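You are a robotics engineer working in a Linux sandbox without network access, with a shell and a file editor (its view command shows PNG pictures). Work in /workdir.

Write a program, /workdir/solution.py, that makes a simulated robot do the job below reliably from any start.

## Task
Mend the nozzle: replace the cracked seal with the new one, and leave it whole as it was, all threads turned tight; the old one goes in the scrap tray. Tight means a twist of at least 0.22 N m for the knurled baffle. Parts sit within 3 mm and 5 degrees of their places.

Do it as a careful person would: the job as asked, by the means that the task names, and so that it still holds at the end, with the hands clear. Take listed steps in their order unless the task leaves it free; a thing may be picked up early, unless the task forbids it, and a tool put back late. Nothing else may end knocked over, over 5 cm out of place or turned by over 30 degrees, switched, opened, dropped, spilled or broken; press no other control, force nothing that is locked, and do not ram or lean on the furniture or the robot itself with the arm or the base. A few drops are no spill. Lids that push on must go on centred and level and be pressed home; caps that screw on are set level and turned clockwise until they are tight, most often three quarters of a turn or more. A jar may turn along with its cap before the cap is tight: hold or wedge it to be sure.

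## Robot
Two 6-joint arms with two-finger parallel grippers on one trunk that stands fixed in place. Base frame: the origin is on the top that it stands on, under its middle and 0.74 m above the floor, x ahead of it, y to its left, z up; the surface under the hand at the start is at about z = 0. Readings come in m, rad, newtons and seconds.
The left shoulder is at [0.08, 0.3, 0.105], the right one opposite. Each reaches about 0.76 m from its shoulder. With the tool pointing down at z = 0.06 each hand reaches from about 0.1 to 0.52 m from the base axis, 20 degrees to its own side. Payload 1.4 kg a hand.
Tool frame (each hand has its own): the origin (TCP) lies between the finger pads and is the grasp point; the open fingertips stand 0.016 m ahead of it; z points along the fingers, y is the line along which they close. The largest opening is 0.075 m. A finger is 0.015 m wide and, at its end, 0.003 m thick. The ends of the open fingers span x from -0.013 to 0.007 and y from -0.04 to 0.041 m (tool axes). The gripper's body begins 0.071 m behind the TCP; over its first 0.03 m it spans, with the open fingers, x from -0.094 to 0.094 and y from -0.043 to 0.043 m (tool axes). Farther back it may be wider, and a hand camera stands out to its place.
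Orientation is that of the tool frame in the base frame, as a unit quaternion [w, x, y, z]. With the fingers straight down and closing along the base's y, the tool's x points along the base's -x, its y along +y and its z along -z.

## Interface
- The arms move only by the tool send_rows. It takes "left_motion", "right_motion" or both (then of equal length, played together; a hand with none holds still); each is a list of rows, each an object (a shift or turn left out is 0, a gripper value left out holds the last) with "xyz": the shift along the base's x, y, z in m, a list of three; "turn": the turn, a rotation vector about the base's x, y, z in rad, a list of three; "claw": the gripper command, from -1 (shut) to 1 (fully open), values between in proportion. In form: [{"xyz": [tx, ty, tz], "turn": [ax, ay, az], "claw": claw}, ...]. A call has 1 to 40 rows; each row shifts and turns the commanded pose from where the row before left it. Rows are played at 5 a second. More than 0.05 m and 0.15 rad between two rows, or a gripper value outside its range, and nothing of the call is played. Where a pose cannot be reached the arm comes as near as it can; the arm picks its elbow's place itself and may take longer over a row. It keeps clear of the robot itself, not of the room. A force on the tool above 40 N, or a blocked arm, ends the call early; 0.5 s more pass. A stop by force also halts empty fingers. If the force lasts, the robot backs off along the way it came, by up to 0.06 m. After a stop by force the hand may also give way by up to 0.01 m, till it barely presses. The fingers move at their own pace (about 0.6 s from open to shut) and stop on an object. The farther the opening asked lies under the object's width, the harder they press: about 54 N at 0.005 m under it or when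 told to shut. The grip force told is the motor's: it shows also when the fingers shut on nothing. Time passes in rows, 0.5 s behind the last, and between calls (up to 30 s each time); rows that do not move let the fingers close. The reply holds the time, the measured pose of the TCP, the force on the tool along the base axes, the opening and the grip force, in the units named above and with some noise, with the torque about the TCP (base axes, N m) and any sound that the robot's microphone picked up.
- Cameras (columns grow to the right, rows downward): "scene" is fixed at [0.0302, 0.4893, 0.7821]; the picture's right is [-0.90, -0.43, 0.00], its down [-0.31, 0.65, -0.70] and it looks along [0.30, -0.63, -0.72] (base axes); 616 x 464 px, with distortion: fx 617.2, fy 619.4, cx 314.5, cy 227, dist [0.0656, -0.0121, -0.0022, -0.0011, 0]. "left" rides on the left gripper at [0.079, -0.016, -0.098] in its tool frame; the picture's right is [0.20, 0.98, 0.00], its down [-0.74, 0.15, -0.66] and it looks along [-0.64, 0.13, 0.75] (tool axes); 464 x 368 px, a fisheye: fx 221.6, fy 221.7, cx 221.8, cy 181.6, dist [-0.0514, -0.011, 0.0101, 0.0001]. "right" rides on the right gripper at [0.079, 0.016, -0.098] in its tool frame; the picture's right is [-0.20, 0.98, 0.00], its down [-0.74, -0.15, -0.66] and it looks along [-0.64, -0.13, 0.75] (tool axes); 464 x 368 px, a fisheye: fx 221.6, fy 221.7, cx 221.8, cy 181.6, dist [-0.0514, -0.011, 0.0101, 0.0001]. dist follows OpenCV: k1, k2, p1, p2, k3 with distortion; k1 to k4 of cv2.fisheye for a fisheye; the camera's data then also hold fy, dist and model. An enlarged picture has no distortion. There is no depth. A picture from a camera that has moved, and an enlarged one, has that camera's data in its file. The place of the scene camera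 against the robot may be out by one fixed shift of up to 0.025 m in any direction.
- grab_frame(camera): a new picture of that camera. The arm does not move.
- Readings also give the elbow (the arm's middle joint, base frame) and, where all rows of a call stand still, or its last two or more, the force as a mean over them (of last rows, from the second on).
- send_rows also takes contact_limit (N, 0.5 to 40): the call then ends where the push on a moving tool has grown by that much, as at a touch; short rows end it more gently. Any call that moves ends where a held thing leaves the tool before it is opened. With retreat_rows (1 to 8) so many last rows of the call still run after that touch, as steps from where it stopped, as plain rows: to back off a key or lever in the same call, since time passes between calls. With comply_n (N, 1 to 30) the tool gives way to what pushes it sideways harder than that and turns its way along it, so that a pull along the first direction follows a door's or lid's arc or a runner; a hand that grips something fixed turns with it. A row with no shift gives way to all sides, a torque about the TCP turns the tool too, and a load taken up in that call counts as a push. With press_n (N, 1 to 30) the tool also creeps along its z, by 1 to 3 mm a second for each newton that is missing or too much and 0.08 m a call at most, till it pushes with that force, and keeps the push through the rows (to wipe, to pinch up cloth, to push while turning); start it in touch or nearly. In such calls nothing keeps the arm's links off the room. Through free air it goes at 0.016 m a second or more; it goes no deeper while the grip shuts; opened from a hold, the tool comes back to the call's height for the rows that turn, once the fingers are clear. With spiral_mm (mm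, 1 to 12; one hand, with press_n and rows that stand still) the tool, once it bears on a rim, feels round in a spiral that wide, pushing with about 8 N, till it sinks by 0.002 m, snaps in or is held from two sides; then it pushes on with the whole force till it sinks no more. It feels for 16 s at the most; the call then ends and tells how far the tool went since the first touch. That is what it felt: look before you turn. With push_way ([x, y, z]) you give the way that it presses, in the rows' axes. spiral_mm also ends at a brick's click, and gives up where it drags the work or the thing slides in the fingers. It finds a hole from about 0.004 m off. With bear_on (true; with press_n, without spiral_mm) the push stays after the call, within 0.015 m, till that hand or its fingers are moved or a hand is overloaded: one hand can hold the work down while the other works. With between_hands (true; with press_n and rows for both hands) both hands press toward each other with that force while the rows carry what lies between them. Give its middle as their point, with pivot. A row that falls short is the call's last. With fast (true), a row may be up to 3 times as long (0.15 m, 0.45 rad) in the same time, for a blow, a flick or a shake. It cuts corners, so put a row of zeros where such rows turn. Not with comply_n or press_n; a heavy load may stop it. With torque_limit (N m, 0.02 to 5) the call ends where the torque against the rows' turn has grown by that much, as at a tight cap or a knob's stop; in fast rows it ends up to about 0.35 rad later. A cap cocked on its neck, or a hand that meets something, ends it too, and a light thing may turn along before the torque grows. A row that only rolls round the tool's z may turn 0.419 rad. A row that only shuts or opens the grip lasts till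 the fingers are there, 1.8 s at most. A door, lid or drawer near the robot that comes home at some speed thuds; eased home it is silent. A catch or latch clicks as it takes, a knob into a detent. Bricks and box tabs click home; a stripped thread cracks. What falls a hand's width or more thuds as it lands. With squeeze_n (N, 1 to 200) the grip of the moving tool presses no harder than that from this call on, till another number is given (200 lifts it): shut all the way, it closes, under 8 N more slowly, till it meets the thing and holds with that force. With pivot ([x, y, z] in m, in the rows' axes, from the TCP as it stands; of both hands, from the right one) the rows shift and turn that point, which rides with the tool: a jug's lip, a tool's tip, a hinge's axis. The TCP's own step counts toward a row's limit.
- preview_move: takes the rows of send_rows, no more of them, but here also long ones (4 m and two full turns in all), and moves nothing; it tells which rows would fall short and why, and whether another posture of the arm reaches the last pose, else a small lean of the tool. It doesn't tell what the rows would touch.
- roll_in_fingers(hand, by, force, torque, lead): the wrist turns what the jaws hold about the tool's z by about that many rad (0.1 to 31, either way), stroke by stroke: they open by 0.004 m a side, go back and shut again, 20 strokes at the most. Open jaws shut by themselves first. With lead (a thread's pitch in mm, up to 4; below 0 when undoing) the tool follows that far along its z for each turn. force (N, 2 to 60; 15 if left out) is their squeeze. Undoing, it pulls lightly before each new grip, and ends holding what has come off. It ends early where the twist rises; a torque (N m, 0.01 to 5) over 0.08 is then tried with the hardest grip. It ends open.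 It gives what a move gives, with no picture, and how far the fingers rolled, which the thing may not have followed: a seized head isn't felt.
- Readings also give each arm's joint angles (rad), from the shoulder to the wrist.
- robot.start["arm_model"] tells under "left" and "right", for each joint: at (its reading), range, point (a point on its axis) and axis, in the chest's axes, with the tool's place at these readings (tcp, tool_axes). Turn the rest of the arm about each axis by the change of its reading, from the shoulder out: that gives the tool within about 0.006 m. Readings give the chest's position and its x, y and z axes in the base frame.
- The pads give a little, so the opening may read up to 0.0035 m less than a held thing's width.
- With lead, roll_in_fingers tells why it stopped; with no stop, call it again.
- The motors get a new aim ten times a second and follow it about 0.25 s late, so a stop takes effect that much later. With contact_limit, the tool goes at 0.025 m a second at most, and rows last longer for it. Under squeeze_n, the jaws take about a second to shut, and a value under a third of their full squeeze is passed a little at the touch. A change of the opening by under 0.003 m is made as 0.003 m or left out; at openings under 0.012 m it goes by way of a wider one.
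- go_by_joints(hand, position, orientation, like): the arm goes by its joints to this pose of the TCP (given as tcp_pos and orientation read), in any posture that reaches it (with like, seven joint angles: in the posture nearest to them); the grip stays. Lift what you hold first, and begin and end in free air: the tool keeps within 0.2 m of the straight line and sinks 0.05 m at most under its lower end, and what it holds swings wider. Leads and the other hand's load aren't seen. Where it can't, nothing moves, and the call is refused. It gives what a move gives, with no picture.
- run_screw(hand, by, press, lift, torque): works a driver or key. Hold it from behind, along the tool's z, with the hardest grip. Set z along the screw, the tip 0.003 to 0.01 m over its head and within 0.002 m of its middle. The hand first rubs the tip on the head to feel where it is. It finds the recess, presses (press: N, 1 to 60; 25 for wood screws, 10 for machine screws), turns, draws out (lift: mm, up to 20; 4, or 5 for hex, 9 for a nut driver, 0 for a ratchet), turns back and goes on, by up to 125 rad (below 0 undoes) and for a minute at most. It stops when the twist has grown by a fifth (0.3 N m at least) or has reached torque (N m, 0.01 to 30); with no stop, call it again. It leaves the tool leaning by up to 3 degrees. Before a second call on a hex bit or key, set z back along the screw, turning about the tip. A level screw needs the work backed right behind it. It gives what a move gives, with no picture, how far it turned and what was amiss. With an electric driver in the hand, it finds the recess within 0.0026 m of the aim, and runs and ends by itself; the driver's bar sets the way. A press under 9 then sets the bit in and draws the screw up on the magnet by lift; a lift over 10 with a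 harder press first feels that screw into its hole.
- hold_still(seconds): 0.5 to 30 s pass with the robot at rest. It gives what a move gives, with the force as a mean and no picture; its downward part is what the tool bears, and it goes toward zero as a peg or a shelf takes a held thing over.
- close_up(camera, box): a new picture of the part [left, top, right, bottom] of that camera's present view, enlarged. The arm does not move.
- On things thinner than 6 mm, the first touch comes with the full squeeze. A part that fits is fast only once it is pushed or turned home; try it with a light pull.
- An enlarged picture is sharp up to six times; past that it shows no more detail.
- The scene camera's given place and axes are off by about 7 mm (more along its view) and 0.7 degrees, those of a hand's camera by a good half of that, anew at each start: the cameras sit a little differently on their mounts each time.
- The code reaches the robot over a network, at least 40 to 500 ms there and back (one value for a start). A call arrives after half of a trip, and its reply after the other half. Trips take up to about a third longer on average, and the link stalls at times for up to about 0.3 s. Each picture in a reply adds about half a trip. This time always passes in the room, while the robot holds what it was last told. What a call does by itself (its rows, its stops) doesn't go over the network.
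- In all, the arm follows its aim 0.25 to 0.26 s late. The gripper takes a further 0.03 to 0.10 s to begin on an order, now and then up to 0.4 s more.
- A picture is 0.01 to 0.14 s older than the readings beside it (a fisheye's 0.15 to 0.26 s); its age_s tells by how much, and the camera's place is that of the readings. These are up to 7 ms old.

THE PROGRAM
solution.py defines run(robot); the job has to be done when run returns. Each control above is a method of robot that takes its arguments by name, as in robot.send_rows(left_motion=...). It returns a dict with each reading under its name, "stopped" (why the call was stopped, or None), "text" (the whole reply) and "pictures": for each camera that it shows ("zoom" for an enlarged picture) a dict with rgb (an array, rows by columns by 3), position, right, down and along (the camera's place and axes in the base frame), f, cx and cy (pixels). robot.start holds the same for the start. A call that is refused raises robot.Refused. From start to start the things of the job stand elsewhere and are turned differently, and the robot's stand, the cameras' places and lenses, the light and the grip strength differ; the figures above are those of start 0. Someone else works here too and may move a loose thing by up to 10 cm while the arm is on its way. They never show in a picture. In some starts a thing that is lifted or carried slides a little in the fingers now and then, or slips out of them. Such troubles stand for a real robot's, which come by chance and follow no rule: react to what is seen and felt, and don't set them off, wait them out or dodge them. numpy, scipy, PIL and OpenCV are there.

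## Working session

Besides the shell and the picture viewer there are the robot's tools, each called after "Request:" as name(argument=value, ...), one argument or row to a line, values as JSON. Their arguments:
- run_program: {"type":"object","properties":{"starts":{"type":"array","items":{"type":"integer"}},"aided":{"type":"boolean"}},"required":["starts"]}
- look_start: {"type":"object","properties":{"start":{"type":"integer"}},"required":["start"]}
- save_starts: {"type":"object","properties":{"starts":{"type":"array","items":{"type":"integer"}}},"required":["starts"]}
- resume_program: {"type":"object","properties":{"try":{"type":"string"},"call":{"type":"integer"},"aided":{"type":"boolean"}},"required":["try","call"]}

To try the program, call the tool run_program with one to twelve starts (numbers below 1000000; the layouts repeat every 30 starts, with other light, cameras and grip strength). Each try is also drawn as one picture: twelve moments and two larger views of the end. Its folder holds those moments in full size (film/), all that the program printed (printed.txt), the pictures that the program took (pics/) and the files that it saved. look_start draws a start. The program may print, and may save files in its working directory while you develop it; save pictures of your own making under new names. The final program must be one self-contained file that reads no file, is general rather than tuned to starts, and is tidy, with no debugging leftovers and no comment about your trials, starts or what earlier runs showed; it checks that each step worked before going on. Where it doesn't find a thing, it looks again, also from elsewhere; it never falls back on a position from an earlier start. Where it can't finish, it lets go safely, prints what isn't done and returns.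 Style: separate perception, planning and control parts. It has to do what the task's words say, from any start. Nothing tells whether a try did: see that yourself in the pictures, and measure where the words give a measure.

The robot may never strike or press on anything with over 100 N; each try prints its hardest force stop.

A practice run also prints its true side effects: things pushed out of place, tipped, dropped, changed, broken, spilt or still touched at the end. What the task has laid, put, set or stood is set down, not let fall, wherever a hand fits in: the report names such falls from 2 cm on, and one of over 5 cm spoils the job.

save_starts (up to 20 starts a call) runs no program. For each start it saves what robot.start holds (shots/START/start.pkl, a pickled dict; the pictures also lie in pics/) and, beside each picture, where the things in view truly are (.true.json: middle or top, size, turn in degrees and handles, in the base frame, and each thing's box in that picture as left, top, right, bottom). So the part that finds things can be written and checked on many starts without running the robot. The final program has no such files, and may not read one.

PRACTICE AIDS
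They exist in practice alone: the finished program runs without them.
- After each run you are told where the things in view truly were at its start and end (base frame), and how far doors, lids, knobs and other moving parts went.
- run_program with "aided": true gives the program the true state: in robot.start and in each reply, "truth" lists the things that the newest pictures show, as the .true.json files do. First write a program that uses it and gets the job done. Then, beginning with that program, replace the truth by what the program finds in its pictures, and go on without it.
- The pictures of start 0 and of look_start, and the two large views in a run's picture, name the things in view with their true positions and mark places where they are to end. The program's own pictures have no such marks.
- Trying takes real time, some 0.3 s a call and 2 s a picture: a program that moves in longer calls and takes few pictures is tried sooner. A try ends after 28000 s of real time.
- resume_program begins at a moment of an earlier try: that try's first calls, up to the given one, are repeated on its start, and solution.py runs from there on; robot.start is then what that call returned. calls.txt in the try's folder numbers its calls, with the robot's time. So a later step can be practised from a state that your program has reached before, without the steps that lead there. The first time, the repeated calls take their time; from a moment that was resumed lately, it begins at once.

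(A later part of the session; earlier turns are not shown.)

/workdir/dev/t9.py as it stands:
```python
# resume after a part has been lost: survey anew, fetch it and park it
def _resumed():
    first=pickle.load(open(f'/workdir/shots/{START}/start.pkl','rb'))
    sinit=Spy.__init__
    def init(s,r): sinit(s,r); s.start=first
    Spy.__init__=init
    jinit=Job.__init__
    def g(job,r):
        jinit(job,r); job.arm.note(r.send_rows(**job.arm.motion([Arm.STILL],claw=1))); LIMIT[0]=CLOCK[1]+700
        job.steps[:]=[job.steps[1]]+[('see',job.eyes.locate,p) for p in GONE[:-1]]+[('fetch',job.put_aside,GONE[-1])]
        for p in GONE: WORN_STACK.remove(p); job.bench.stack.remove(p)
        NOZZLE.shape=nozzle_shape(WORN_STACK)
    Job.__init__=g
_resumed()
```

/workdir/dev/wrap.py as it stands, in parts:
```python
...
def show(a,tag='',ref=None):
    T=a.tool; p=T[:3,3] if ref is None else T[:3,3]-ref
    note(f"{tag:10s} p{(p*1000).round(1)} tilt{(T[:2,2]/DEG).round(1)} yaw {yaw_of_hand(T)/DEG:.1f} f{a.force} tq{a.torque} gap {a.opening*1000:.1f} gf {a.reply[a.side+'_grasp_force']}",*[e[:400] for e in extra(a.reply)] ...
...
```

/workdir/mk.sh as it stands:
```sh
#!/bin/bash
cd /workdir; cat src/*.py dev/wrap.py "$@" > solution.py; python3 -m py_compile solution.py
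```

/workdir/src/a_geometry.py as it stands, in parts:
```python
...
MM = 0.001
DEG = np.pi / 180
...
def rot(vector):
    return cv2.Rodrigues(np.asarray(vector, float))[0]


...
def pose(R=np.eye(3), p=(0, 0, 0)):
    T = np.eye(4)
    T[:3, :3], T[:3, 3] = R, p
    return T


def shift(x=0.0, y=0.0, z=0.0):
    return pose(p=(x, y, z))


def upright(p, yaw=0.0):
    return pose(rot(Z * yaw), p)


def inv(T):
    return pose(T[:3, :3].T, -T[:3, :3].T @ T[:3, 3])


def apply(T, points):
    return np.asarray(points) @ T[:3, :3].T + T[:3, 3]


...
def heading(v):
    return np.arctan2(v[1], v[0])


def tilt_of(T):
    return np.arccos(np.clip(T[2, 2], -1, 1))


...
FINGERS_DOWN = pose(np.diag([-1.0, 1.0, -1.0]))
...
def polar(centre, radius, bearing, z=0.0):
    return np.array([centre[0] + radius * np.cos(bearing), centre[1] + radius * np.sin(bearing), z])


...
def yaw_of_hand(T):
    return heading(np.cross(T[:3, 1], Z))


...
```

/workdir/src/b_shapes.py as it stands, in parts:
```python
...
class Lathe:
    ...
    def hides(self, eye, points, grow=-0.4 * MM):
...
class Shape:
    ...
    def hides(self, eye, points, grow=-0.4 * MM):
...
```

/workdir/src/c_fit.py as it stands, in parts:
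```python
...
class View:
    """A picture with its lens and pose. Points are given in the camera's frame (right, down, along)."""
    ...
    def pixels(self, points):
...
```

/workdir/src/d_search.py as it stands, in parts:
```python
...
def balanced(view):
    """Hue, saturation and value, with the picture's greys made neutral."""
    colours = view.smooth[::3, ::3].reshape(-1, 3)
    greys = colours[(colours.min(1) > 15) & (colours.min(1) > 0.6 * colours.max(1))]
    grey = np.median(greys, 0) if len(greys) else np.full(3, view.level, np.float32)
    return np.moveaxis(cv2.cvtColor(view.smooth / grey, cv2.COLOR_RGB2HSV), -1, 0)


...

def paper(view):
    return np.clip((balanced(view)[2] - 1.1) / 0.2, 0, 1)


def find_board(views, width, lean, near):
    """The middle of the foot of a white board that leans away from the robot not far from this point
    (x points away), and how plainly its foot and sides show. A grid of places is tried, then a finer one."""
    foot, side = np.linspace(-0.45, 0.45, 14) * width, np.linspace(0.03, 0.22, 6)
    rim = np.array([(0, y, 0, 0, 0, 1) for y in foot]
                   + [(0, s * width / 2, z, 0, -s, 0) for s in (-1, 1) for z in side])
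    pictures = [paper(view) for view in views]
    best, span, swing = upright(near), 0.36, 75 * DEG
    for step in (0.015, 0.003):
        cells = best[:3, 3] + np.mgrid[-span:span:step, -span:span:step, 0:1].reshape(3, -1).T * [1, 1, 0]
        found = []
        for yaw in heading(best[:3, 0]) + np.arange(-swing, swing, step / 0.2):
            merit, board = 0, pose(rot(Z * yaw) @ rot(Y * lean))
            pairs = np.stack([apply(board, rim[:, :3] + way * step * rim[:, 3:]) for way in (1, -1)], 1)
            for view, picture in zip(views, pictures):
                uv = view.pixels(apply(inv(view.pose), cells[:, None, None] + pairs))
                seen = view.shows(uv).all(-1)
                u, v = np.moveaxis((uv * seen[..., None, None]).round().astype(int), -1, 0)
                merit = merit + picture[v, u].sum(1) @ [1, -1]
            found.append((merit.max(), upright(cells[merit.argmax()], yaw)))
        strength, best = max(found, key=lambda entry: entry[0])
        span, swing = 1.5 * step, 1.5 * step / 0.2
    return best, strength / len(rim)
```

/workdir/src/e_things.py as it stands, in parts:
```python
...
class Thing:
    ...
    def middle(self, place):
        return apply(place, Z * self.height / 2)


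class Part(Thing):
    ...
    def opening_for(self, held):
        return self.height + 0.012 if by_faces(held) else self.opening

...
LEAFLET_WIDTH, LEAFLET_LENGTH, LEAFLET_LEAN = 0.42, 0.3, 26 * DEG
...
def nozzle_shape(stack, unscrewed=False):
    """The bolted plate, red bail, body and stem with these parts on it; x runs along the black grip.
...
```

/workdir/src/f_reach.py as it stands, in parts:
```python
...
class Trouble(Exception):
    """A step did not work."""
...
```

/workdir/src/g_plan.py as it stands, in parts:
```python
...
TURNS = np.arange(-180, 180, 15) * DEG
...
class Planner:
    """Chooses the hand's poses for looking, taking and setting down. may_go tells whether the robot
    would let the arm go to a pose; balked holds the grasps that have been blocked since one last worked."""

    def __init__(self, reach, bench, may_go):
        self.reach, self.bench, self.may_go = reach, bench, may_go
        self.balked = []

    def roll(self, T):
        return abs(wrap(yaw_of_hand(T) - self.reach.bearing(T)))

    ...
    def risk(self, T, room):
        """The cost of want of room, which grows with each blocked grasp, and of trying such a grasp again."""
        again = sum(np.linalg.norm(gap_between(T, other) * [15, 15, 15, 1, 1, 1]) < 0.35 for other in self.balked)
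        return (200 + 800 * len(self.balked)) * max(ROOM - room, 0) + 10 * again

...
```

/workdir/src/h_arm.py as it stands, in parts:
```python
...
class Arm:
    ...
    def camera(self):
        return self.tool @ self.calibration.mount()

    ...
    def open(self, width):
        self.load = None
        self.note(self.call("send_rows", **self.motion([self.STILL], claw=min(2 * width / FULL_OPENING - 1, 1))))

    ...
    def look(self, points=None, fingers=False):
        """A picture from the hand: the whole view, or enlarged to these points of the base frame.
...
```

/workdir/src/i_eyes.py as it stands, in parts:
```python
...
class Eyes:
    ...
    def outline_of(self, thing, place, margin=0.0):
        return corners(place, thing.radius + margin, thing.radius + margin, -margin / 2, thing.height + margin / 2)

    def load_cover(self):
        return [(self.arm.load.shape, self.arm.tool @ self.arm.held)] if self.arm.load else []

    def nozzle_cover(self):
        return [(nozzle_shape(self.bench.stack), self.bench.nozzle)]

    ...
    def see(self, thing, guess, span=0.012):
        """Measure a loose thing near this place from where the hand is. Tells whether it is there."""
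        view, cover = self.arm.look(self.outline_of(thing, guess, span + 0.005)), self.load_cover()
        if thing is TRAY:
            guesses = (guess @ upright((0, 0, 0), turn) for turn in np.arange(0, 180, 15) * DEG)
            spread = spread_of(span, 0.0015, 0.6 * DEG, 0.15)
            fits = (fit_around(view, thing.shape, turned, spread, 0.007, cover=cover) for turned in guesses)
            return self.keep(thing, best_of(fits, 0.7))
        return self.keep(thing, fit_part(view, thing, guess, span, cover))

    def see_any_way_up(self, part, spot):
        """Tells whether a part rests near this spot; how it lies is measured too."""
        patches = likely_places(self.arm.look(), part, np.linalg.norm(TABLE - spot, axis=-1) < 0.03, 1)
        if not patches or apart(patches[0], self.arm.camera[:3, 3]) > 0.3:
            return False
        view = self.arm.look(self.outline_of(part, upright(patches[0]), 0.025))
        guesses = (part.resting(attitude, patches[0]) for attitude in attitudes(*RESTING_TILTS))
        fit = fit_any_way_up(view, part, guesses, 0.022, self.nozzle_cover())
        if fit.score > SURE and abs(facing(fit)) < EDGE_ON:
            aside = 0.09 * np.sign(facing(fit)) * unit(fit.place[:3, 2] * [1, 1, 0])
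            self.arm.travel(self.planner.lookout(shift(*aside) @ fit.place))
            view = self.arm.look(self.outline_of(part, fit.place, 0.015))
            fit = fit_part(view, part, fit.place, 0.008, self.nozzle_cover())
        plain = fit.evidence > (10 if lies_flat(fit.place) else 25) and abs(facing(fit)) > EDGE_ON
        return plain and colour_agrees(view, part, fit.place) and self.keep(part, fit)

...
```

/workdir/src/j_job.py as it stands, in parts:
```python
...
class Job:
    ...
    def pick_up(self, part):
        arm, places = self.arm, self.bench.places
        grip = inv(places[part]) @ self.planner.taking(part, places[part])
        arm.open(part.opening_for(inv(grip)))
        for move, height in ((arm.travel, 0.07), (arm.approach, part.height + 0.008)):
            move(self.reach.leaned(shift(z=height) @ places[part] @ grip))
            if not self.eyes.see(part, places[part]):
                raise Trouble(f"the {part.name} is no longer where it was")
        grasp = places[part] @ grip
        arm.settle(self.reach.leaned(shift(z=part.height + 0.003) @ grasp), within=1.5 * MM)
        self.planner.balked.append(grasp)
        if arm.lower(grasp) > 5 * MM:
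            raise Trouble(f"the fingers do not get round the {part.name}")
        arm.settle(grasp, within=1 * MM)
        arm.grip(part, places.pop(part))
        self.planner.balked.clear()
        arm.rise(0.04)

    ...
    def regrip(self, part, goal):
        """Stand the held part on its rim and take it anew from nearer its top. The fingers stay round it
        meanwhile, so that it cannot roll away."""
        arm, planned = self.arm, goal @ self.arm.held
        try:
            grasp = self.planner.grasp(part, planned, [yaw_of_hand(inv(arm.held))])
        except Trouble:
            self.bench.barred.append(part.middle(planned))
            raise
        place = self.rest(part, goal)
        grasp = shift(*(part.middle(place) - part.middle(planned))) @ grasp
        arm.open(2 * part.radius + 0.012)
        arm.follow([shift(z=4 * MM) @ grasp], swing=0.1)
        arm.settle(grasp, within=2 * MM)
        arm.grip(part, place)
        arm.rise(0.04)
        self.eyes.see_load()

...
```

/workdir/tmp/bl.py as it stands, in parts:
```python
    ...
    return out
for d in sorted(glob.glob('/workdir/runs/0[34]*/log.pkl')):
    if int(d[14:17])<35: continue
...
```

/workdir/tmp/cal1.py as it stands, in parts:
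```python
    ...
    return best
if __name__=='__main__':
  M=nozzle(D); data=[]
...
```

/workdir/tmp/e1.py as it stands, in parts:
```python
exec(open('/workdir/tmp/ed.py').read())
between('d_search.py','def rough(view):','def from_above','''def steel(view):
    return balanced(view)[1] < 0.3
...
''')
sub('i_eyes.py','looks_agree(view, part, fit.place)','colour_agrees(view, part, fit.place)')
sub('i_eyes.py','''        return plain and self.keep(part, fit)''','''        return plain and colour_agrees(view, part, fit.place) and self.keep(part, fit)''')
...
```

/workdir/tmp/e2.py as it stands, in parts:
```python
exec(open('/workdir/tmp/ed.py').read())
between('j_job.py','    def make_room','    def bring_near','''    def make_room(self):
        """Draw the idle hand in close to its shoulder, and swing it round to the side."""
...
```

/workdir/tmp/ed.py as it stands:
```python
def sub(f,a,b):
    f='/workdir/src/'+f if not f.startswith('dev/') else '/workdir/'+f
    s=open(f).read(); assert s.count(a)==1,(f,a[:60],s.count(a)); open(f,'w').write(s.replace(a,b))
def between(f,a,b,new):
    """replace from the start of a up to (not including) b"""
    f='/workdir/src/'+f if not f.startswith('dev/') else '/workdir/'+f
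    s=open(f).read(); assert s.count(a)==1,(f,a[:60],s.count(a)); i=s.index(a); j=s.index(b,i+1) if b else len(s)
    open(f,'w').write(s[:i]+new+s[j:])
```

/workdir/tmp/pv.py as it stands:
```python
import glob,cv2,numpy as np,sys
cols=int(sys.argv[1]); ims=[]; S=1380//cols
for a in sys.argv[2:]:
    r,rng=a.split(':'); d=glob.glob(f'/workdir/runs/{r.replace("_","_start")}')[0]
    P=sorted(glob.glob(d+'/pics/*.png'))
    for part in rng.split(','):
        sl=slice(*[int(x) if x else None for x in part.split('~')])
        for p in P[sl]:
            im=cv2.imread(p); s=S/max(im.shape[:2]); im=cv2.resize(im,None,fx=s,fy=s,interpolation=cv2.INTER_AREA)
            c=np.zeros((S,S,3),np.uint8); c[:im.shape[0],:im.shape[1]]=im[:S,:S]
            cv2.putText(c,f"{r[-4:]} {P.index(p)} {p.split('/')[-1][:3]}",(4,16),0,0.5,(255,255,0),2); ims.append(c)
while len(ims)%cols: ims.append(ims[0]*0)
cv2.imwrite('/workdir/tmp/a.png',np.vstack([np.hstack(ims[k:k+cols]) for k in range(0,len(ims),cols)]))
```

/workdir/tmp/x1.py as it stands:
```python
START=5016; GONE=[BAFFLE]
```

```bash
cd /workdir; for d in runs/059_*; do echo $d $(grep -c ">>>> dropped" $d/dev.txt) $(grep -c "no place to drop" $d/dev.txt); grep "!!" $d/dev.txt | cut -c14-90 | uniq -c | head -5; done
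```

```text
runs/059_start5040 8 0
      1 !! regrip the fingers did not get hold of the toothed ring gap 0.0664
      1 !! pick_up the fingers do not get round the toothed ring gap 0.0662
      2 !! pick_up the toothed ring is no longer where it was gap 0.0664
      1 !! pick_up the fingers did not get hold of the toothed ring gap 0.066
      1 !! pick_up the pattern sleeve is no longer where it was gap 0.075
runs/059_start5043 1 0
      8 !! pick_up the new seal is no longer where it was gap 0.0643
runs/059_start5047 6 0
      8 !! find the pattern sleeve was not found gap 0.0745
runs/059_start5050 8 0
      1 !! set_down the knurled baffle cannot be turned upright gap 0.0356
```

```bash
cd /workdir && sed -n '/>>>> dropped/,$p' runs/059_start5043/dev.txt | cut -c1-140 | sed -n 5,13p; echo; grep "dq \[" runs/059_start5047/dev.txt | cut -c150-300; sed -n '/>>>> dropped pattern/,$p' runs/059_start5047/dev.txt | cut -c1-140 | head -12; echo; grep -B9 "!! set_down" runs/059_start5050/dev.txt | grep "held\|plan\|==" | cut -c1-120; N=$(grep -B1 -m1 '!! pick_up' runs/059_start5043/dev.txt | head -1 | sed 's/.*#\([0-9]*\).*/\1/'); M=$(sed -n '/>>>> dropped pattern/,$p' runs/059_start5047/dev.txt | grep -m1 "fit #" | sed 's/.*#\([0-9]*\).*/\1/'); python tmp/pv.py 5 059_5043:$((N+1))~$((N+4)) 059_5047:$((M+2))~$((M+3)),$((M+6))~$((M+12))
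```

```text
[ 72  123.3] == find new seal
[ 76  138.3]    fit #27 new seal 0.87 [356.8 -65.9  -1.4] tilt[-0.2 -0.2] yaw -0 T0 true[358. -67.   0.] yaw 53.0 tilt 0
[ 76  138.3] == pick_up new seal
[ 80  144.2]    fit #28 new seal 0.43 [357.3 -63.9   0.7] tilt[-0.5 -0.6] yaw -0 T1 true[358. -67.   0.] yaw 53.0 tilt 0
[ 80  144.2] !! pick_up the new seal is no longer where it was gap 0.0643
[ 80  144.2] == get_clear new seal
[ 85  150.3]    fit #30 nozzle 0.82 [ 312.3 -132.1   -0.5] tilt[0.1 0.2] yaw -45 T0 
[ 85  150.3]    fit #30 new seal 0.39 [ 309.5 -133.4  115.7] tilt[-0.7 -0.1] yaw -45 T1 true[358. -67.   0.] yaw 53.0 tilt 0
[ 86  150.3]    fit #31 new seal 0.73 [ 307.4 -134.5  106.8] tilt[8.9 5.1] yaw 67 T10 true[358. -67.   0.] yaw 53.0 tilt 0

 [ 452.  -399.7   -0.3] tilt[0. 0.] yaw 8 true[ 518. -204.    0.] yaw -83.0 tilt 0
[308  646.6] >>>> dropped pattern sleeve [ 445.6 -478.1   -0.3] tilt[0. 0.] yaw 8 true[ 481. -484.    0.] yaw -139.0 tilt 0
[311  653.0]    fit #88 nozzle 0.58 [ 282.2 -112.9    0.1] tilt[-0.2  0. ] yaw -91 T0 
[311  653.0]    fit #88 pattern sleeve 0.10 [ 282.5 -113.4   77.8] tilt[ 0.  -0.3] yaw -91 T0 true[ 481. -484.    0.] yaw -139.0 tilt 0
[312  653.0]    fit #89 pattern sleeve 0.33 [ 299.6 -114.2  150.3] tilt[-32.8  -9.8] yaw 23 T143 true[ 481. -484.    0.] yaw -139.0 tilt 0
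[313  653.0] == find pattern sleeve
[317  669.6]    fit #92 pattern sleeve 0.41 [421.4 -58.2   3. ] tilt[37.3 -0.4] yaw -0 T41 true[ 481. -484.    0.] yaw -139.0 tilt 0
[327  689.9]    fit #96 pattern sleeve 0.40 [417.4 -57.4   9.8] tilt[36.6 -0.9] yaw -0 T40 true[ 481. -484.    0.] yaw -139.0 tilt 0
[337  717.2]    fit #100 pattern sleeve 0.40 [418.5 -59.7   8.1] tilt[37.5  0.1] yaw 0 T41 true[ 481. -484.    0.] yaw -139.0 tilt 0
[344  744.0]    fit #103 pattern sleeve 0.42 [419.4 -54.    1.9] tilt[38.6 -1.6] yaw 0 T42 true[ 481. -484.    0.] yaw -139.0 tilt 0
[351  769.8]    fit #106 pattern sleeve 0.40 [420.8 -58.1   4.2] tilt[37.2  0.1] yaw 0 T41 true[ 481. -484.    0.] yaw -139.0 tilt 0
[364  802.1]    fit #111 pattern sleeve 0.99 [ 480.1 -488.    -0.8] tilt[0.1 0.7] yaw -0 T1 true[ 481. -484.    0.] yaw -139.0 tilt 0
[371  815.0]    fit #114 pattern sleeve 0.99 [ 480.3 -487.7   -1.2] tilt[0.2 0.6] yaw -0 T1 true[ 481. -484.    0.] yaw -139.0 tilt 0

[336  662.5]    held [-6.8 -0.  -3.7] tilt[56.2  0.4] yaw 178
[337  662.5] == regrip knurled baffle
[347  683.4]    held [-5.4 -0.1 -4.3] tilt[56.2  0.6] yaw 178
```

View /workdir/tmp/a.png

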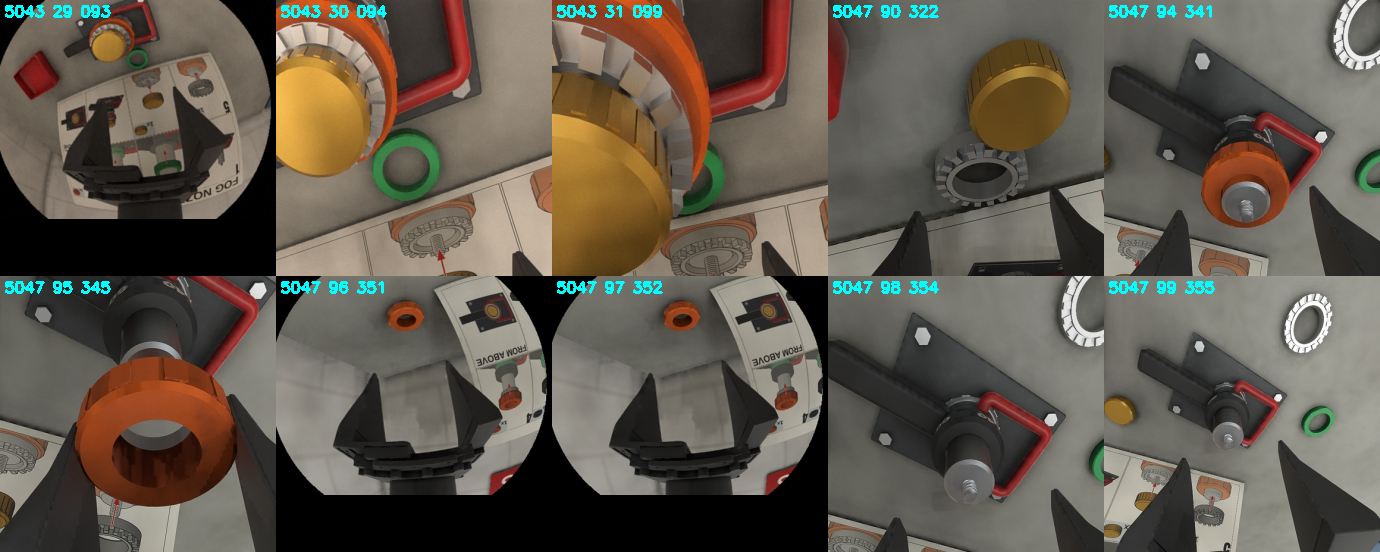

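```bash
cd /workdir && python - <<'E'
import glob,re,numpy as np
bad=[];n=0;errs=[]
for f in sorted(glob.glob('runs/0[3-5]*/dev.txt')):
    for l in open(f):
        m=re.search(r'dq .*leaflet (.*)',l)
        if m:
            n+=1; s=m.group(1)
            k=re.search(r'\[\s*(\S+)\s+(\S+)\s+\S+\s*\] tilt.*? yaw (\S+) true\[\s*(\S+)\s+(\S+)\s+\S+\s*\] yaw (\S+)',s)
            if not k: 
                if s.startswith('False'): bad.append((f[5:19],'none'))
                continue
            x,y,a,tx,ty,ta=map(float,k.groups()); t=np.radians(ta+90)
            d=np.array([x-tx,y-ty]); e=(d@[np.cos(t),np.sin(t)]+96,d@[-np.sin(t),np.cos(t)],a-ta-90); errs.append(e)
            if abs(e[0])>20 or abs(e[1])>25 or abs(e[2])>5: bad.append((f[5:19],np.round(e).tolist()))
print(n,len(errs),np.median(errs,0),bad)
E
sed -n '/>>>> dropped knurled/,/!! set_down/p' runs/059_start5050/dev.txt | tail -22 | grep "plan\|short\|grip " | cut -c1-100
```

```text
84 84 [ 4.66863097 -1.55286883  0.        ] [('033_start37/de', [2.0, -180.0, -1.0]), ('033_start42/de', [9.0, -187.0, 1.0]), ('033_start50/de', [8.0, -179.0, 0.0]), ('038_start127/d', [16.0, -184.0, 3.0]), ('039_start140/d', [21.0, -178.0, 0.0]), ('039_start142/d', [21.0, -4.0, 1.0]), ('059_start5047/', [7.0, -186.0, 1.0])]
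[305  608.2] short 4.2  p[ 357.  -183.2   24.2] tilt[9.8 5.4] yaw 30.0 f[0.1 0.3 9.6] tq[-0.07  0.07
[309  614.8] grip       p[ 357.2 -182.1   24.2] tilt[8.5 4.9] yaw 30.1 f[-4.3 -1.4  0.8] tq[-0.01 -0
[312  617.0] == regrip knurled baffle
[318  631.6] short 2.3  p[ 356.  -181.6   23.7] tilt[9.3 5.5] yaw 30.0 f[-4.4 -0.9  9.1] tq[-0.06  0
[323  639.3] grip       p[ 356.5 -180.7   22.4] tilt[8.6 5. ] yaw 30.1 f[-4.2 -1.7 -0.7] tq[ 0.04 -0
[326  641.4] == regrip knurled baffle
[331  655.0] short 2.5  p[ 357.6 -181.9   21.7] tilt[9.5 5.4] yaw 30.0 f[-2.9 -1.7  9.6] tq[-0.07  0
[334  660.4] grip       p[ 357.5 -180.8   23. ] tilt[8.7 5.1] yaw 30.4 f[5.3 1.4 1. ] tq[-0.03  0.04
[337  662.5] == regrip knurled baffle
[341  674.8] short 2.5  p[ 357.5 -181.    22. ] tilt[9.4 5.4] yaw 30.1 f[ 2.7  1.3 11. ] tq[-0.02  0
[345  681.3] grip       p[ 356.5 -181.1   23. ] tilt[8.4 5. ] yaw 30.3 f[-5.  -2.  -0.7] tq[ 0.01 -0
```

```bash
cd /workdir && cat src/*.py > tmp/sol.py && cat > tmp/lb.py <<'E'
import sys,pickle,glob,re; sys.path.insert(0,'/workdir/tmp')
from sol import *
def load(d):
    F=pickle.load(open(d+'/log.pkl','rb')); E=[e for e in F if e['tag'].startswith('lookouts/survey')][:3]; V=[]
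    for e in E:
        v=View({**e['pic'],'rgb':cv2.imdecode(e['pic']['rgb'],1)}); v.pose=e['cam']
        v.blocked=np.unpackbits(e['blocked'])[:v.blocked.size].reshape(v.blocked.shape).copy(); V.append(v)
    l=[l for l in open(d+'/dev.txt') if 'dq [' in l][0]
    n=re.search(r'nozzle \[\s*(\S+)\s+(\S+)',l); k=re.search(r'true\[\s*(\S+)\s+(\S+)\s+\S+\s*\] yaw (\S+)',l[l.index('leaflet'):])
    x,y,a=map(float,k.groups())
    return V,np.array([float(n[1]),float(n[2]),0])*MM,upright((x*MM,y*MM,0),(a+90)*DEG)@shift(-.091)
if __name__=='__main__':
    rows=[]
    for d in ('runs/059_start5047','runs/033_start42'):
        V,near,T=load(d); B,s=find_board(V,LEAFLET_WIDTH,LEAFLET_LEAN,near); print(s,(inv(T)@B)[:2,3]); ims=[]
        for v in V:
            im=v.rgb[...,::-1].copy(); im[paper(v)>.5]//=np.array([1,2,1],np.uint8)
            for P,c in ((T,(0,255,0)),(B,(0,0,255))):
                C=apply(P@pose(rot(Y*LEAFLET_LEAN)),[(0,-.21,.25),(0,-.21,0),(0,.21,0),(0,.21,.25)])
                for a,b in zip(C,C[1:]): cv2.polylines(im,[v.pixels(apply(inv(v.pose),np.linspace(a,b,12))).astype(np.int32)],0,c,1)
            ims.append(im[:330,20:440])
        rows.append(np.hstack(ims))
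    cv2.imwrite('tmp/a.png',np.vstack(rows))
E
python tmp/lb.py
```

```text
0.6955796113381019 [-0.00133551 -0.1858323 ]
0.5792051049379202 [ 0.00024958 -0.18483744]
```

View /workdir/tmp/a.png

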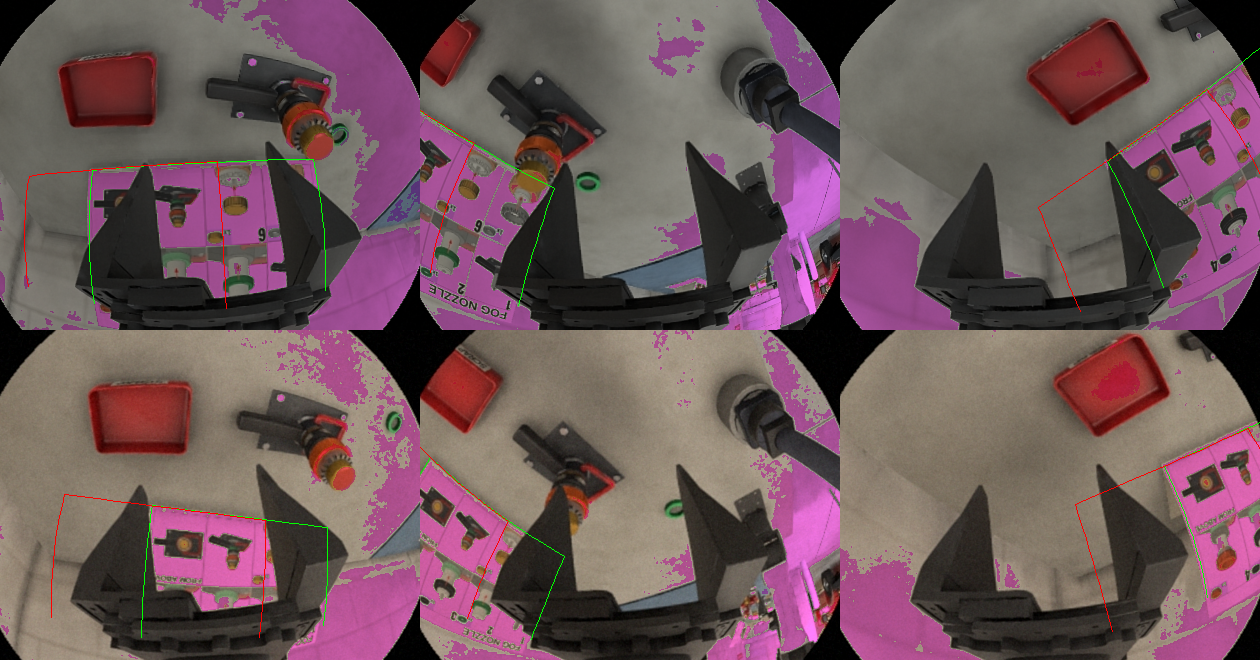

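```bash
cd /workdir && cat > tmp/e.py <<'E'
import sys; sys.path.insert(0,'/workdir/tmp')
from ed import *
sub('d_search.py','''                merit = merit + picture[v, u].sum(1) @ [1, -1]
''','''                merit = merit + ((picture[v, u] @ [1.5, -1] - 0.5) * seen).sum(1)
''')
sub('d_search.py','''and how plainly its foot and sides show. A grid of places is tried, then a finer one."""''','''and how plainly its foot and sides show: white within and not without. A grid of
    places is tried, then a finer one."""''')
sub('i_eyes.py','''        view, cover = self.arm.look(self.outline_of(thing, guess, span + 0.005)), self.load_cover()
''','''        view = self.arm.look(self.outline_of(thing, guess, span + 0.005))
        cover = self.load_cover() + self.nozzle_cover()
''')
sub('j_job.py','''        self.planner.balked.append(grasp)
''','')
sub('j_job.py','''        arm.open(part.opening_for(inv(grip)))
''','''        self.planner.balked.append(places[part] @ grip)
        arm.open(part.opening_for(inv(grip)))
''')
sub('g_plan.py','''balked holds the grasps that have been blocked since one last worked.''','''balked holds the grasps that have been tried since one last worked.''')
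sub('g_plan.py','''which grows with each blocked grasp, and of trying such a grasp again.''','''which grows with each grasp that fails, and of trying such a grasp again.''')
E
python tmp/e.py && awk 'length>120' src/*.py; cat src/*.py > tmp/sol.py; cat > tmp/lb2.py <<'E'
from lb import *
from multiprocessing import Pool
def one(d):
    try: V,near,T=load(d)
    except Exception as e: return None
    if len(V)<3: return None
    B,s=find_board(V,LEAFLET_WIDTH,LEAFLET_LEAN,near); E=inv(T)@B
    return d[5:],round(s,2),round(E[0,3]*1000),round(E[1,3]*1000),round(heading(E[:3,0])/DEG)
R=[r for r in Pool(2).map(one,[f[:-8] for f in sorted(glob.glob('runs/0[3-5]*/dev.txt'))]) if r]
A=np.array([r[1:] for r in R]); print(len(R),np.percentile(A,[0,5,50,95,100],axis=0)); print([r for r in R if abs(r[2])>18 or abs(r[3])>25 or r[1]<.3])
E
OMP_NUM_THREADS=1 timeout 560 python tmp/lb2.py; grep -n -B3 -A12 "cover" src/c_fit.py | sed -n '/def __init__(self, view/,+32p' | cut -d- -f2- | cut -c1-130
```

```text
84 [[-2.000e-02 -5.000e+00 -1.810e+02 -3.000e+00]
 [ 1.935e-01 -4.000e+00 -6.850e+00 -2.000e+00]
 [ 5.900e-01  2.000e+00 -1.000e+00  0.000e+00]
 [ 8.585e-01  1.085e+01  3.850e+00  2.850e+00]
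 [ 1.240e+00  1.700e+01  9.000e+00  3.000e+00]]
[('033_start42', np.float64(0.15), 5, -3, -2), ('036_start118', np.float64(-0.02), 2, -7, 2), ('038_start127', np.float64(0.18), 0, -5, -1), ('038_start136', np.float64(0.27), 7, -2, 3), ('039_start148', np.float64(0.0), 7, -13, 2), ('059_start5047', np.float64(0.1), 11, -181, -1)]
93:    def __init__(self, view, shape, expected, spread, reach=3 * MM, start=None, cover=()):
        prior = np.linalg.inv(spread) if np.ndim(spread) == 2 else np.diag(np.array(spread) ** -2.0)
        place = expected if start is None else start
        widest = reach * view.lens["f"] / np.linalg.norm(place[:3, 3] - view.pose[:3, 3])
        for band in [*np.geomspace(max(widest, 3), 2, 3 + int(np.log2(max(widest, 3) / 3))).round(), 2]:
            T = inv(view.pose) @ place
            points, tangent, normal, cue, shown = shape.outline(inv(T)[:3, 3])
100:            for other, at in cover:
                shown &= ~other.hides((inv(at) @ view.pose)[:3, 3], apply(inv(at) @ place, points), 1.5 * MM)
            uv, along, across = project_outline(view, T, points, tangent, normal)
            shown &= view.shows(uv)
            offset, weight = trace_edges(view, uv, along, across, cue, band)
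            weight = weight * shown
            J = jacobian(lambda d: (view.pixels(apply(T @ twist(d), points)) * across).sum(1), 6)
            away, step = untwist(inv(expected) @ place), np.zeros(6)
            for cut in band * np.array([1.2, 0.8, 0.6, 0.6]):
                w = weight * np.clip(1 - ((offset - J @ step) / cut) ** 2, 0, 1) ** 2 / max(1, band / 3) ** 2
                self.information = J.T @ (J * w[:, None])
                step = np.linalg.solve(self.information + prior, J.T @ (w * offset) - prior @ away)
            place = place @ twist(step)
-
    return best


134:def fit_around(view, shape, expected, spread, step, rings=1, enough=0.75, cover=()):
    """The best fit from a grid of starts round the expected place."""
    grid = sorted(itertools.product(range(-rings, rings + 1), repeat=2), key=lambda cell: np.hypot(*cell))
    starts = (expected @ shift(i * step, j * step) for i, j in grid)
138:    return best_of((Fit(view, shape, expected, spread, 0.8 * step, start, cover) for start in starts), enough)


def likely_shifts(view, shape, place, span, count):
    """Shifts of a place, up to span sideways and half of that in height, at which the picture best bears
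```

```bash
cd /workdir && cat > tmp/e.py <<'E'
import sys; sys.path.insert(0,'/workdir/tmp')
from ed import *
between('d_search.py','''def paper(view):''','''def find_board''','')
sub('d_search.py','''show: white within and not without. A grid of
    places is tried, then a finer one."""''','''show: they are brighter within than without.
    What is nearly black may be the hand and does not count. A grid of places is tried, then a finer one."""''')
sub('d_search.py','''[paper(view) for view in views]''','''[np.log(balanced(view)[2] + 0.01) for view in views]''')
sub('d_search.py','''                merit = merit + ((picture[v, u] @ [1.5, -1] - 0.5) * seen).sum(1)
''','''                within, without = np.moveaxis(picture[v, u], -1, 0)
                seen &= np.minimum(within, without) > -0.6
                merit = merit + (np.clip((within - without) / 0.2 - 0.4, -0.6, 1) * seen).sum(1)
''')
E
python tmp/e.py && awk 'length>120' src/*.py; grep -n "paper" src/*.py; cat src/*.py > tmp/sol.py; OMP_NUM_THREADS=1 timeout 570 python tmp/lb2.py
```

```text
84 [[ 0.70999998 -6.         -6.         -3.        ]
 [ 0.76149999 -4.         -6.         -2.        ]
 [ 1.08000004 -2.         -2.          0.        ]
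 [ 1.47850002  4.85        2.85        1.        ]
 [ 1.69000006  7.          4.          2.        ]]
[]
```

```bash
cd /workdir && cat > tmp/e.py <<'E'
import sys; sys.path.insert(0,'/workdir/tmp')
from ed import *
sub('j_job.py','''[yaw_of_hand(inv(arm.held))])
''','''[yaw_of_hand(inv(arm.held))])
            if tilt_of(FINGERS_DOWN @ inv(grasp) @ planned) > tilt_of(FINGERS_DOWN @ arm.held) - 10 * DEG:
                raise Trouble(f"there is no room to take the {part.name} anew")
''')
E
python tmp/e.py && awk 'length>120' src/*.py; sed -n '/^class Fit/,/^def best_of/p' src/c_fit.py | tail -14; echo "START=5043; GONE=[]" > tmp/x1.py; sed -i "s/('fetch',job.put_aside,GONE\[-1\])/('fetch',job.put_aside,(GONE or [NEW_SEAL])[-1])/" dev/t9.py; ./mk.sh tmp/x1.py dev/t9.py; grep hold_still runs/059_start5043/calls.txt
```

```text
                self.information = J.T @ (J * w[:, None])
                step = np.linalg.solve(self.information + prior, J.T @ (w * offset) - prior @ away)
            place = place @ twist(step)
        self.place, self.in_camera = place, inv(view.pose) @ place
        self.support = weight * (abs(offset - J @ step) < 1)
        self.score = self.support.sum() / max(shown.sum(), 30)
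        self.evidence = 2 * self.support.sum() - shown.sum()


def spread_of(across, height, tilt, turn=1e-3):
    return np.array([across, across, height, tilt, tilt, turn])


def best_of(fits, enough=1.0):
66 119.2 s hold_still
```

Request:
save_starts(
  starts=[5043],
)

```text
shots/5043: start.pkl, pics/000_scene.true.json, pics/000_right.true.json, pics/000_left.true.json
```

Request:
resume_program(
  try="059_start5043",
  call=66,
  aided=true,
)

```text
start 5043: the program ran to its end; ended at 402 s after 159 calls; force stops 0; side effects: none; picture: runs/061_start5043/film.png
truly, at the start (base frame, m): new seal middle [0.161, 0.118, 0.006], turned 2.0 degrees; flow ring middle [0.315, -0.131, 0.054], turned -45.0 degrees; pattern sleeve middle [0.315, -0.131, 0.078], turned -45.0 degrees; toothed ring middle [0.315, -0.131, 0.1], turned -45.0 degrees; knurled baffle middle [0.315, -0.131, 0.114], turned -45.0 degrees; cracked seal middle [0.315, -0.131, 0.042], turned -45.0 degrees; scrap tray top [0.488, -0.297, 0.004], turned -45.0 degrees; scrap tray middle [0.488, -0.297, 0.015], turned -45.0 degrees; leaflet middle [0.476, -0.007, 0.133], turned -43.0 degrees
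truly, at the end (base frame, m): new seal middle [0.358, -0.067, 0.006], turned 53.0 degrees; flow ring middle [0.315, -0.131, 0.054], turned -45.0 degrees; pattern sleeve middle [0.315, -0.131, 0.078], turned -45.0 degrees; toothed ring middle [0.315, -0.131, 0.1], turned -45.0 degrees; knurled baffle middle [0.315, -0.131, 0.114], turned -45.0 degrees; cracked seal middle [0.315, -0.131, 0.042], turned -45.0 degrees; scrap tray top [0.488, -0.297, 0.004], turned -45.0 degrees; scrap tray middle [0.488, -0.297, 0.015], turned -45.0 degrees; gauge rest middle [-0.265, 0.513, 0.01], turned -45.0 degrees; leaflet middle [0.476, -0.007, 0.133], turned -43.0 degrees
Trying to fetch: the new seal is no longer where it was.
Trying to fetch: the new seal is no longer where it was.
Trying to fetch: the new seal is no longer where it was.
Trying to fetch: the new seal is no longer where it was.
Trying to fetch: the new seal is no longer where it was.
Trying to fetch: the new seal is no longer where it was.
Trying to fetch: the new seal is no longer where it was.
Trying to fetch: the new seal is no longer where it was.
Stopped: no way was found to fetch. Not done: fetch.
calls 159 pics 71 sim 401 cpu 111
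```

```bash
cd /workdir && rm -rf bak/src_v11 && cp -r src bak/src_v11 && cat src/*.py > solution.py && cp solution.py bak/solution_v11.py && python -m py_compile solution.py && (python -m pyflakes solution.py 2>/dev/null | head); grep -c "" solution.py; grep -n -i "truth\|pickle\|imwrite\|trial\|debug" solution.py
```

```text
1844
```

```bash
cd /workdir && grep -B3 "!! pick_up" runs/061_start5043/dev.txt | grep "fit\|plan" | cut -c1-110 | head -12; L=$(grep -B1 '!! pick_up' runs/061_start5043/dev.txt | grep -o '#[0-9]*' | tr -d '#' | head -4); python - $L <<'E'
import pickle,cv2,numpy as np,sys
F=pickle.load(open('/workdir/runs/061_start5043/log.pkl','rb')); ims=[]
for n in map(int,sys.argv[1:]):
    e=F[n]; im=cv2.imdecode(e['pic']['rgb'],1)[...,::-1].copy(); f=e['fits'][-1]
    for p,s,w in zip(f['uv'],f['shown'],f['support']):
        if s: cv2.circle(im,tuple(int(x) for x in p),2,(255,255,0) if w>.5 else (0,0,255),-1)
    ims.append(cv2.resize(im,(320,320)))
cv2.imwrite('/workdir/tmp/a.png',np.hstack(ims))
E
```

```text
[ 35  182.2]    plan 504 cpu 0.5 [354.7 -67.8  17.9] tilt[-14.1 -14. ] yaw 45
[ 38  188.1]    fit #14 new seal 0.46 [358.7 -64.1  -1.1] tilt[-0.3 -0.2] yaw -0 T0 true[358. -67.   0.] yaw 5
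[ 40  190.2]    fit #15 new seal 0.43 [356.6 -63.6  -1. ] tilt[-0.3 -0.2] yaw -0 T0 true[358. -67.   0.] yaw 5
[ 52  212.6]    plan 504 cpu 0.6 [354.3 -67.7  18.1] tilt[-14.1 -14.1] yaw 45
[ 55  217.9]    fit #22 new seal 0.85 [358.7 -64.4   0.3] tilt[-0.4 -0.3] yaw -0 T0 true[358. -67.   0.] yaw 5
[ 57  220.0]    fit #23 new seal 0.00 [358.7 -64.4   0.3] tilt[-0.4 -0.3] yaw -0 T0 true[358. -67.   0.] yaw 5
[ 69  240.9]    plan 504 cpu 0.6 [354.9 -67.9  17.8] tilt[-14.2 -14. ] yaw 45
[ 72  246.2]    fit #30 new seal 0.43 [358.9 -63.2  -1.4] tilt[-0.4 -0.1] yaw -0 T0 true[358. -67.   0.] yaw 5
[ 84  266.7]    plan 504 cpu 0.7 [354.4 -67.8  17.9] tilt[-14.1 -14.1] yaw 45
[ 87  272.3]    fit #37 new seal 0.92 [358.1 -65.1   0.6] tilt[-0.3 -0.3] yaw -0 T0 true[358. -67.   0.] yaw 5
[ 89  274.4]    fit #38 new seal 0.22 [356.6 -64.3   0.6] tilt[-0.3 -0.2] yaw -0 T0 true[358. -67.   0.] yaw 5
[101  296.4]    plan 504 cpu 0.7 [354.6 -67.8  18. ] tilt[-14.1 -14. ] yaw 45
```

View /workdir/tmp/a.png

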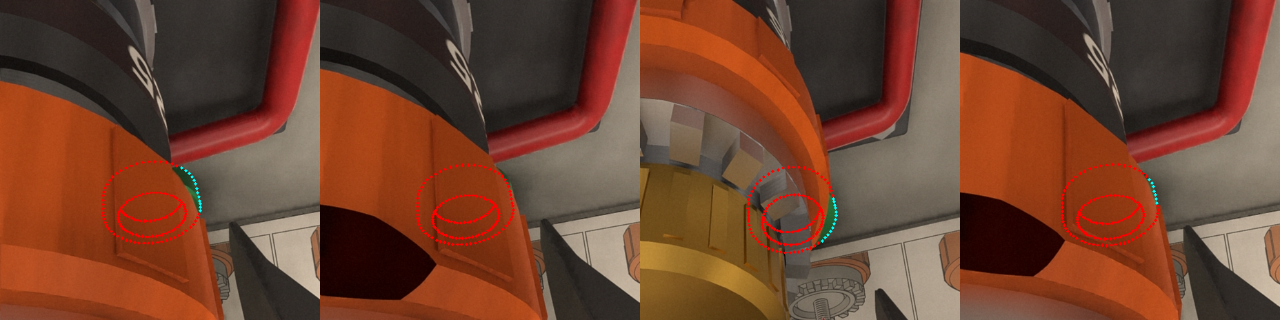

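```bash
cd /workdir && cat > tmp/e.py <<'E'
import sys; sys.path.insert(0,'/workdir/tmp')
from ed import *
sub('i_eyes.py','''    def see_any_way_up(self, part, spot):''','''    def hidden(self, part):
        """Whether the nozzle stands between the camera and a loose part."""
        line = apply(inv(self.bench.nozzle), [self.arm.camera[:3, 3], part.middle(self.bench.places[part])])
        return nozzle_shape(self.bench.stack).hides(line[0], line[1:], 0.03).any()

    def see_any_way_up(self, part, spot):''')
sub('j_job.py','''            if not self.eyes.see(part, places[part]):
''','''            if not (self.eyes.hidden(part) or self.eyes.see(part, places[part])):
''')
E
python tmp/e.py && awk 'length>120' src/*.py; grep -n -A13 "def hides" src/b_shapes.py | cut -d- -f2- | tail -32; ./mk.sh tmp/x1.py dev/t9.py
```

```text
0.4 * MM):
        hidden = np.zeros(len(points), bool)
        bore = min(self.corners[0, 0], self.corners[-1, 0])
        bottom, top = self.corners[:, 1].min() - grow, self.corners[:, 1].max() + grow
        for (r0, z0), (r1, z1) in zip(self.corners[:-1], self.corners[1:]):
            if z1 - z0 > 0.5 * MM:
                radius = (min(r0, r1) if grow < 0 else max(r0, r1)) + grow
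                hidden |= behind_tube(eye, points, radius, bore - grow if bore else 0,
                                      max(z0 - max(grow, 0), bottom), min(z1 + max(grow, 0), top))
        return hidden


class Shape:
    """Round bodies and straight edges whose outline can be looked for, and boxes that hide some."""
-
0.4 * MM):
        hidden = np.zeros(len(points), bool)
        for lathe in self.lathes:
            hidden |= lathe.hides(eye, points, grow)
        for low, high in self.boxes:
            hidden |= behind_box(eye, points, low, high)
        return hidden
```

```bash
cd /workdir && cat > tmp/e.py <<'E'
import sys; sys.path.insert(0,'/workdir/tmp')
from ed import *
between('i_eyes.py','''    def hidden(self, part):''','''    def see_any_way_up''','''    def hidden(self, part):
        """Whether the nozzle hides most of a loose part from the camera."""
        to_nozzle = inv(self.bench.nozzle)
        rim = apply(to_nozzle @ self.bench.places[part], [polar((0, 0), part.radius, turn) for turn in TURNS])
        return nozzle_shape(self.bench.stack).hides((to_nozzle @ self.arm.camera)[:3, 3], rim, 1.5 * MM).mean() > 0.6

''')
E
python tmp/e.py && awk 'length>120' src/*.py; ./mk.sh tmp/x1.py dev/t9.py
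```

```text
(no output)
```

Request:
resume_program(
  try="059_start5043",
  call=66,
  aided=true,
)

```text
start 5043: the program ran to its end; ended at 226 s after 56 calls; force stops 0; side effects: none; picture: runs/062_start5043/film.png
truly, at the start (base frame, m): new seal middle [0.161, 0.118, 0.006], turned 2.0 degrees; flow ring middle [0.315, -0.131, 0.054], turned -45.0 degrees; pattern sleeve middle [0.315, -0.131, 0.078], turned -45.0 degrees; toothed ring middle [0.315, -0.131, 0.1], turned -45.0 degrees; knurled baffle middle [0.315, -0.131, 0.114], turned -45.0 degrees; cracked seal middle [0.315, -0.131, 0.042], turned -45.0 degrees; scrap tray top [0.488, -0.297, 0.004], turned -45.0 degrees; scrap tray middle [0.488, -0.297, 0.015], turned -45.0 degrees; leaflet middle [0.476, -0.007, 0.133], turned -43.0 degrees
truly, at the end (base frame, m): new seal middle [0.322, -0.287, 0.006], turned 8.0 degrees; flow ring middle [0.315, -0.131, 0.054], turned -45.0 degrees; pattern sleeve middle [0.315, -0.131, 0.078], turned -45.0 degrees; toothed ring middle [0.315, -0.131, 0.1], turned -45.0 degrees; knurled baffle middle [0.315, -0.131, 0.114], turned -45.0 degrees; cracked seal middle [0.315, -0.131, 0.042], turned -45.0 degrees; scrap tray top [0.488, -0.297, 0.004], turned -45.0 degrees; scrap tray middle [0.488, -0.297, 0.015], turned -45.0 degrees; gauge rest middle [-0.265, 0.513, 0.01], turned -45.0 degrees; leaflet middle [0.476, -0.007, 0.133], turned -43.0 degrees
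The nozzle is mended.
calls 56 pics 16 sim 226 cpu 23
```

```bash
cd /workdir && rm -rf bak/src_v11 && cp -r src bak/src_v11 && cat src/*.py > solution.py && cp solution.py bak/solution_v11.py && python -m py_compile solution.py; grep -c "" solution.py; grep -n -i "truth\|pickle\|imwrite\|trial\|debug" solution.py
```

```text
1850
```

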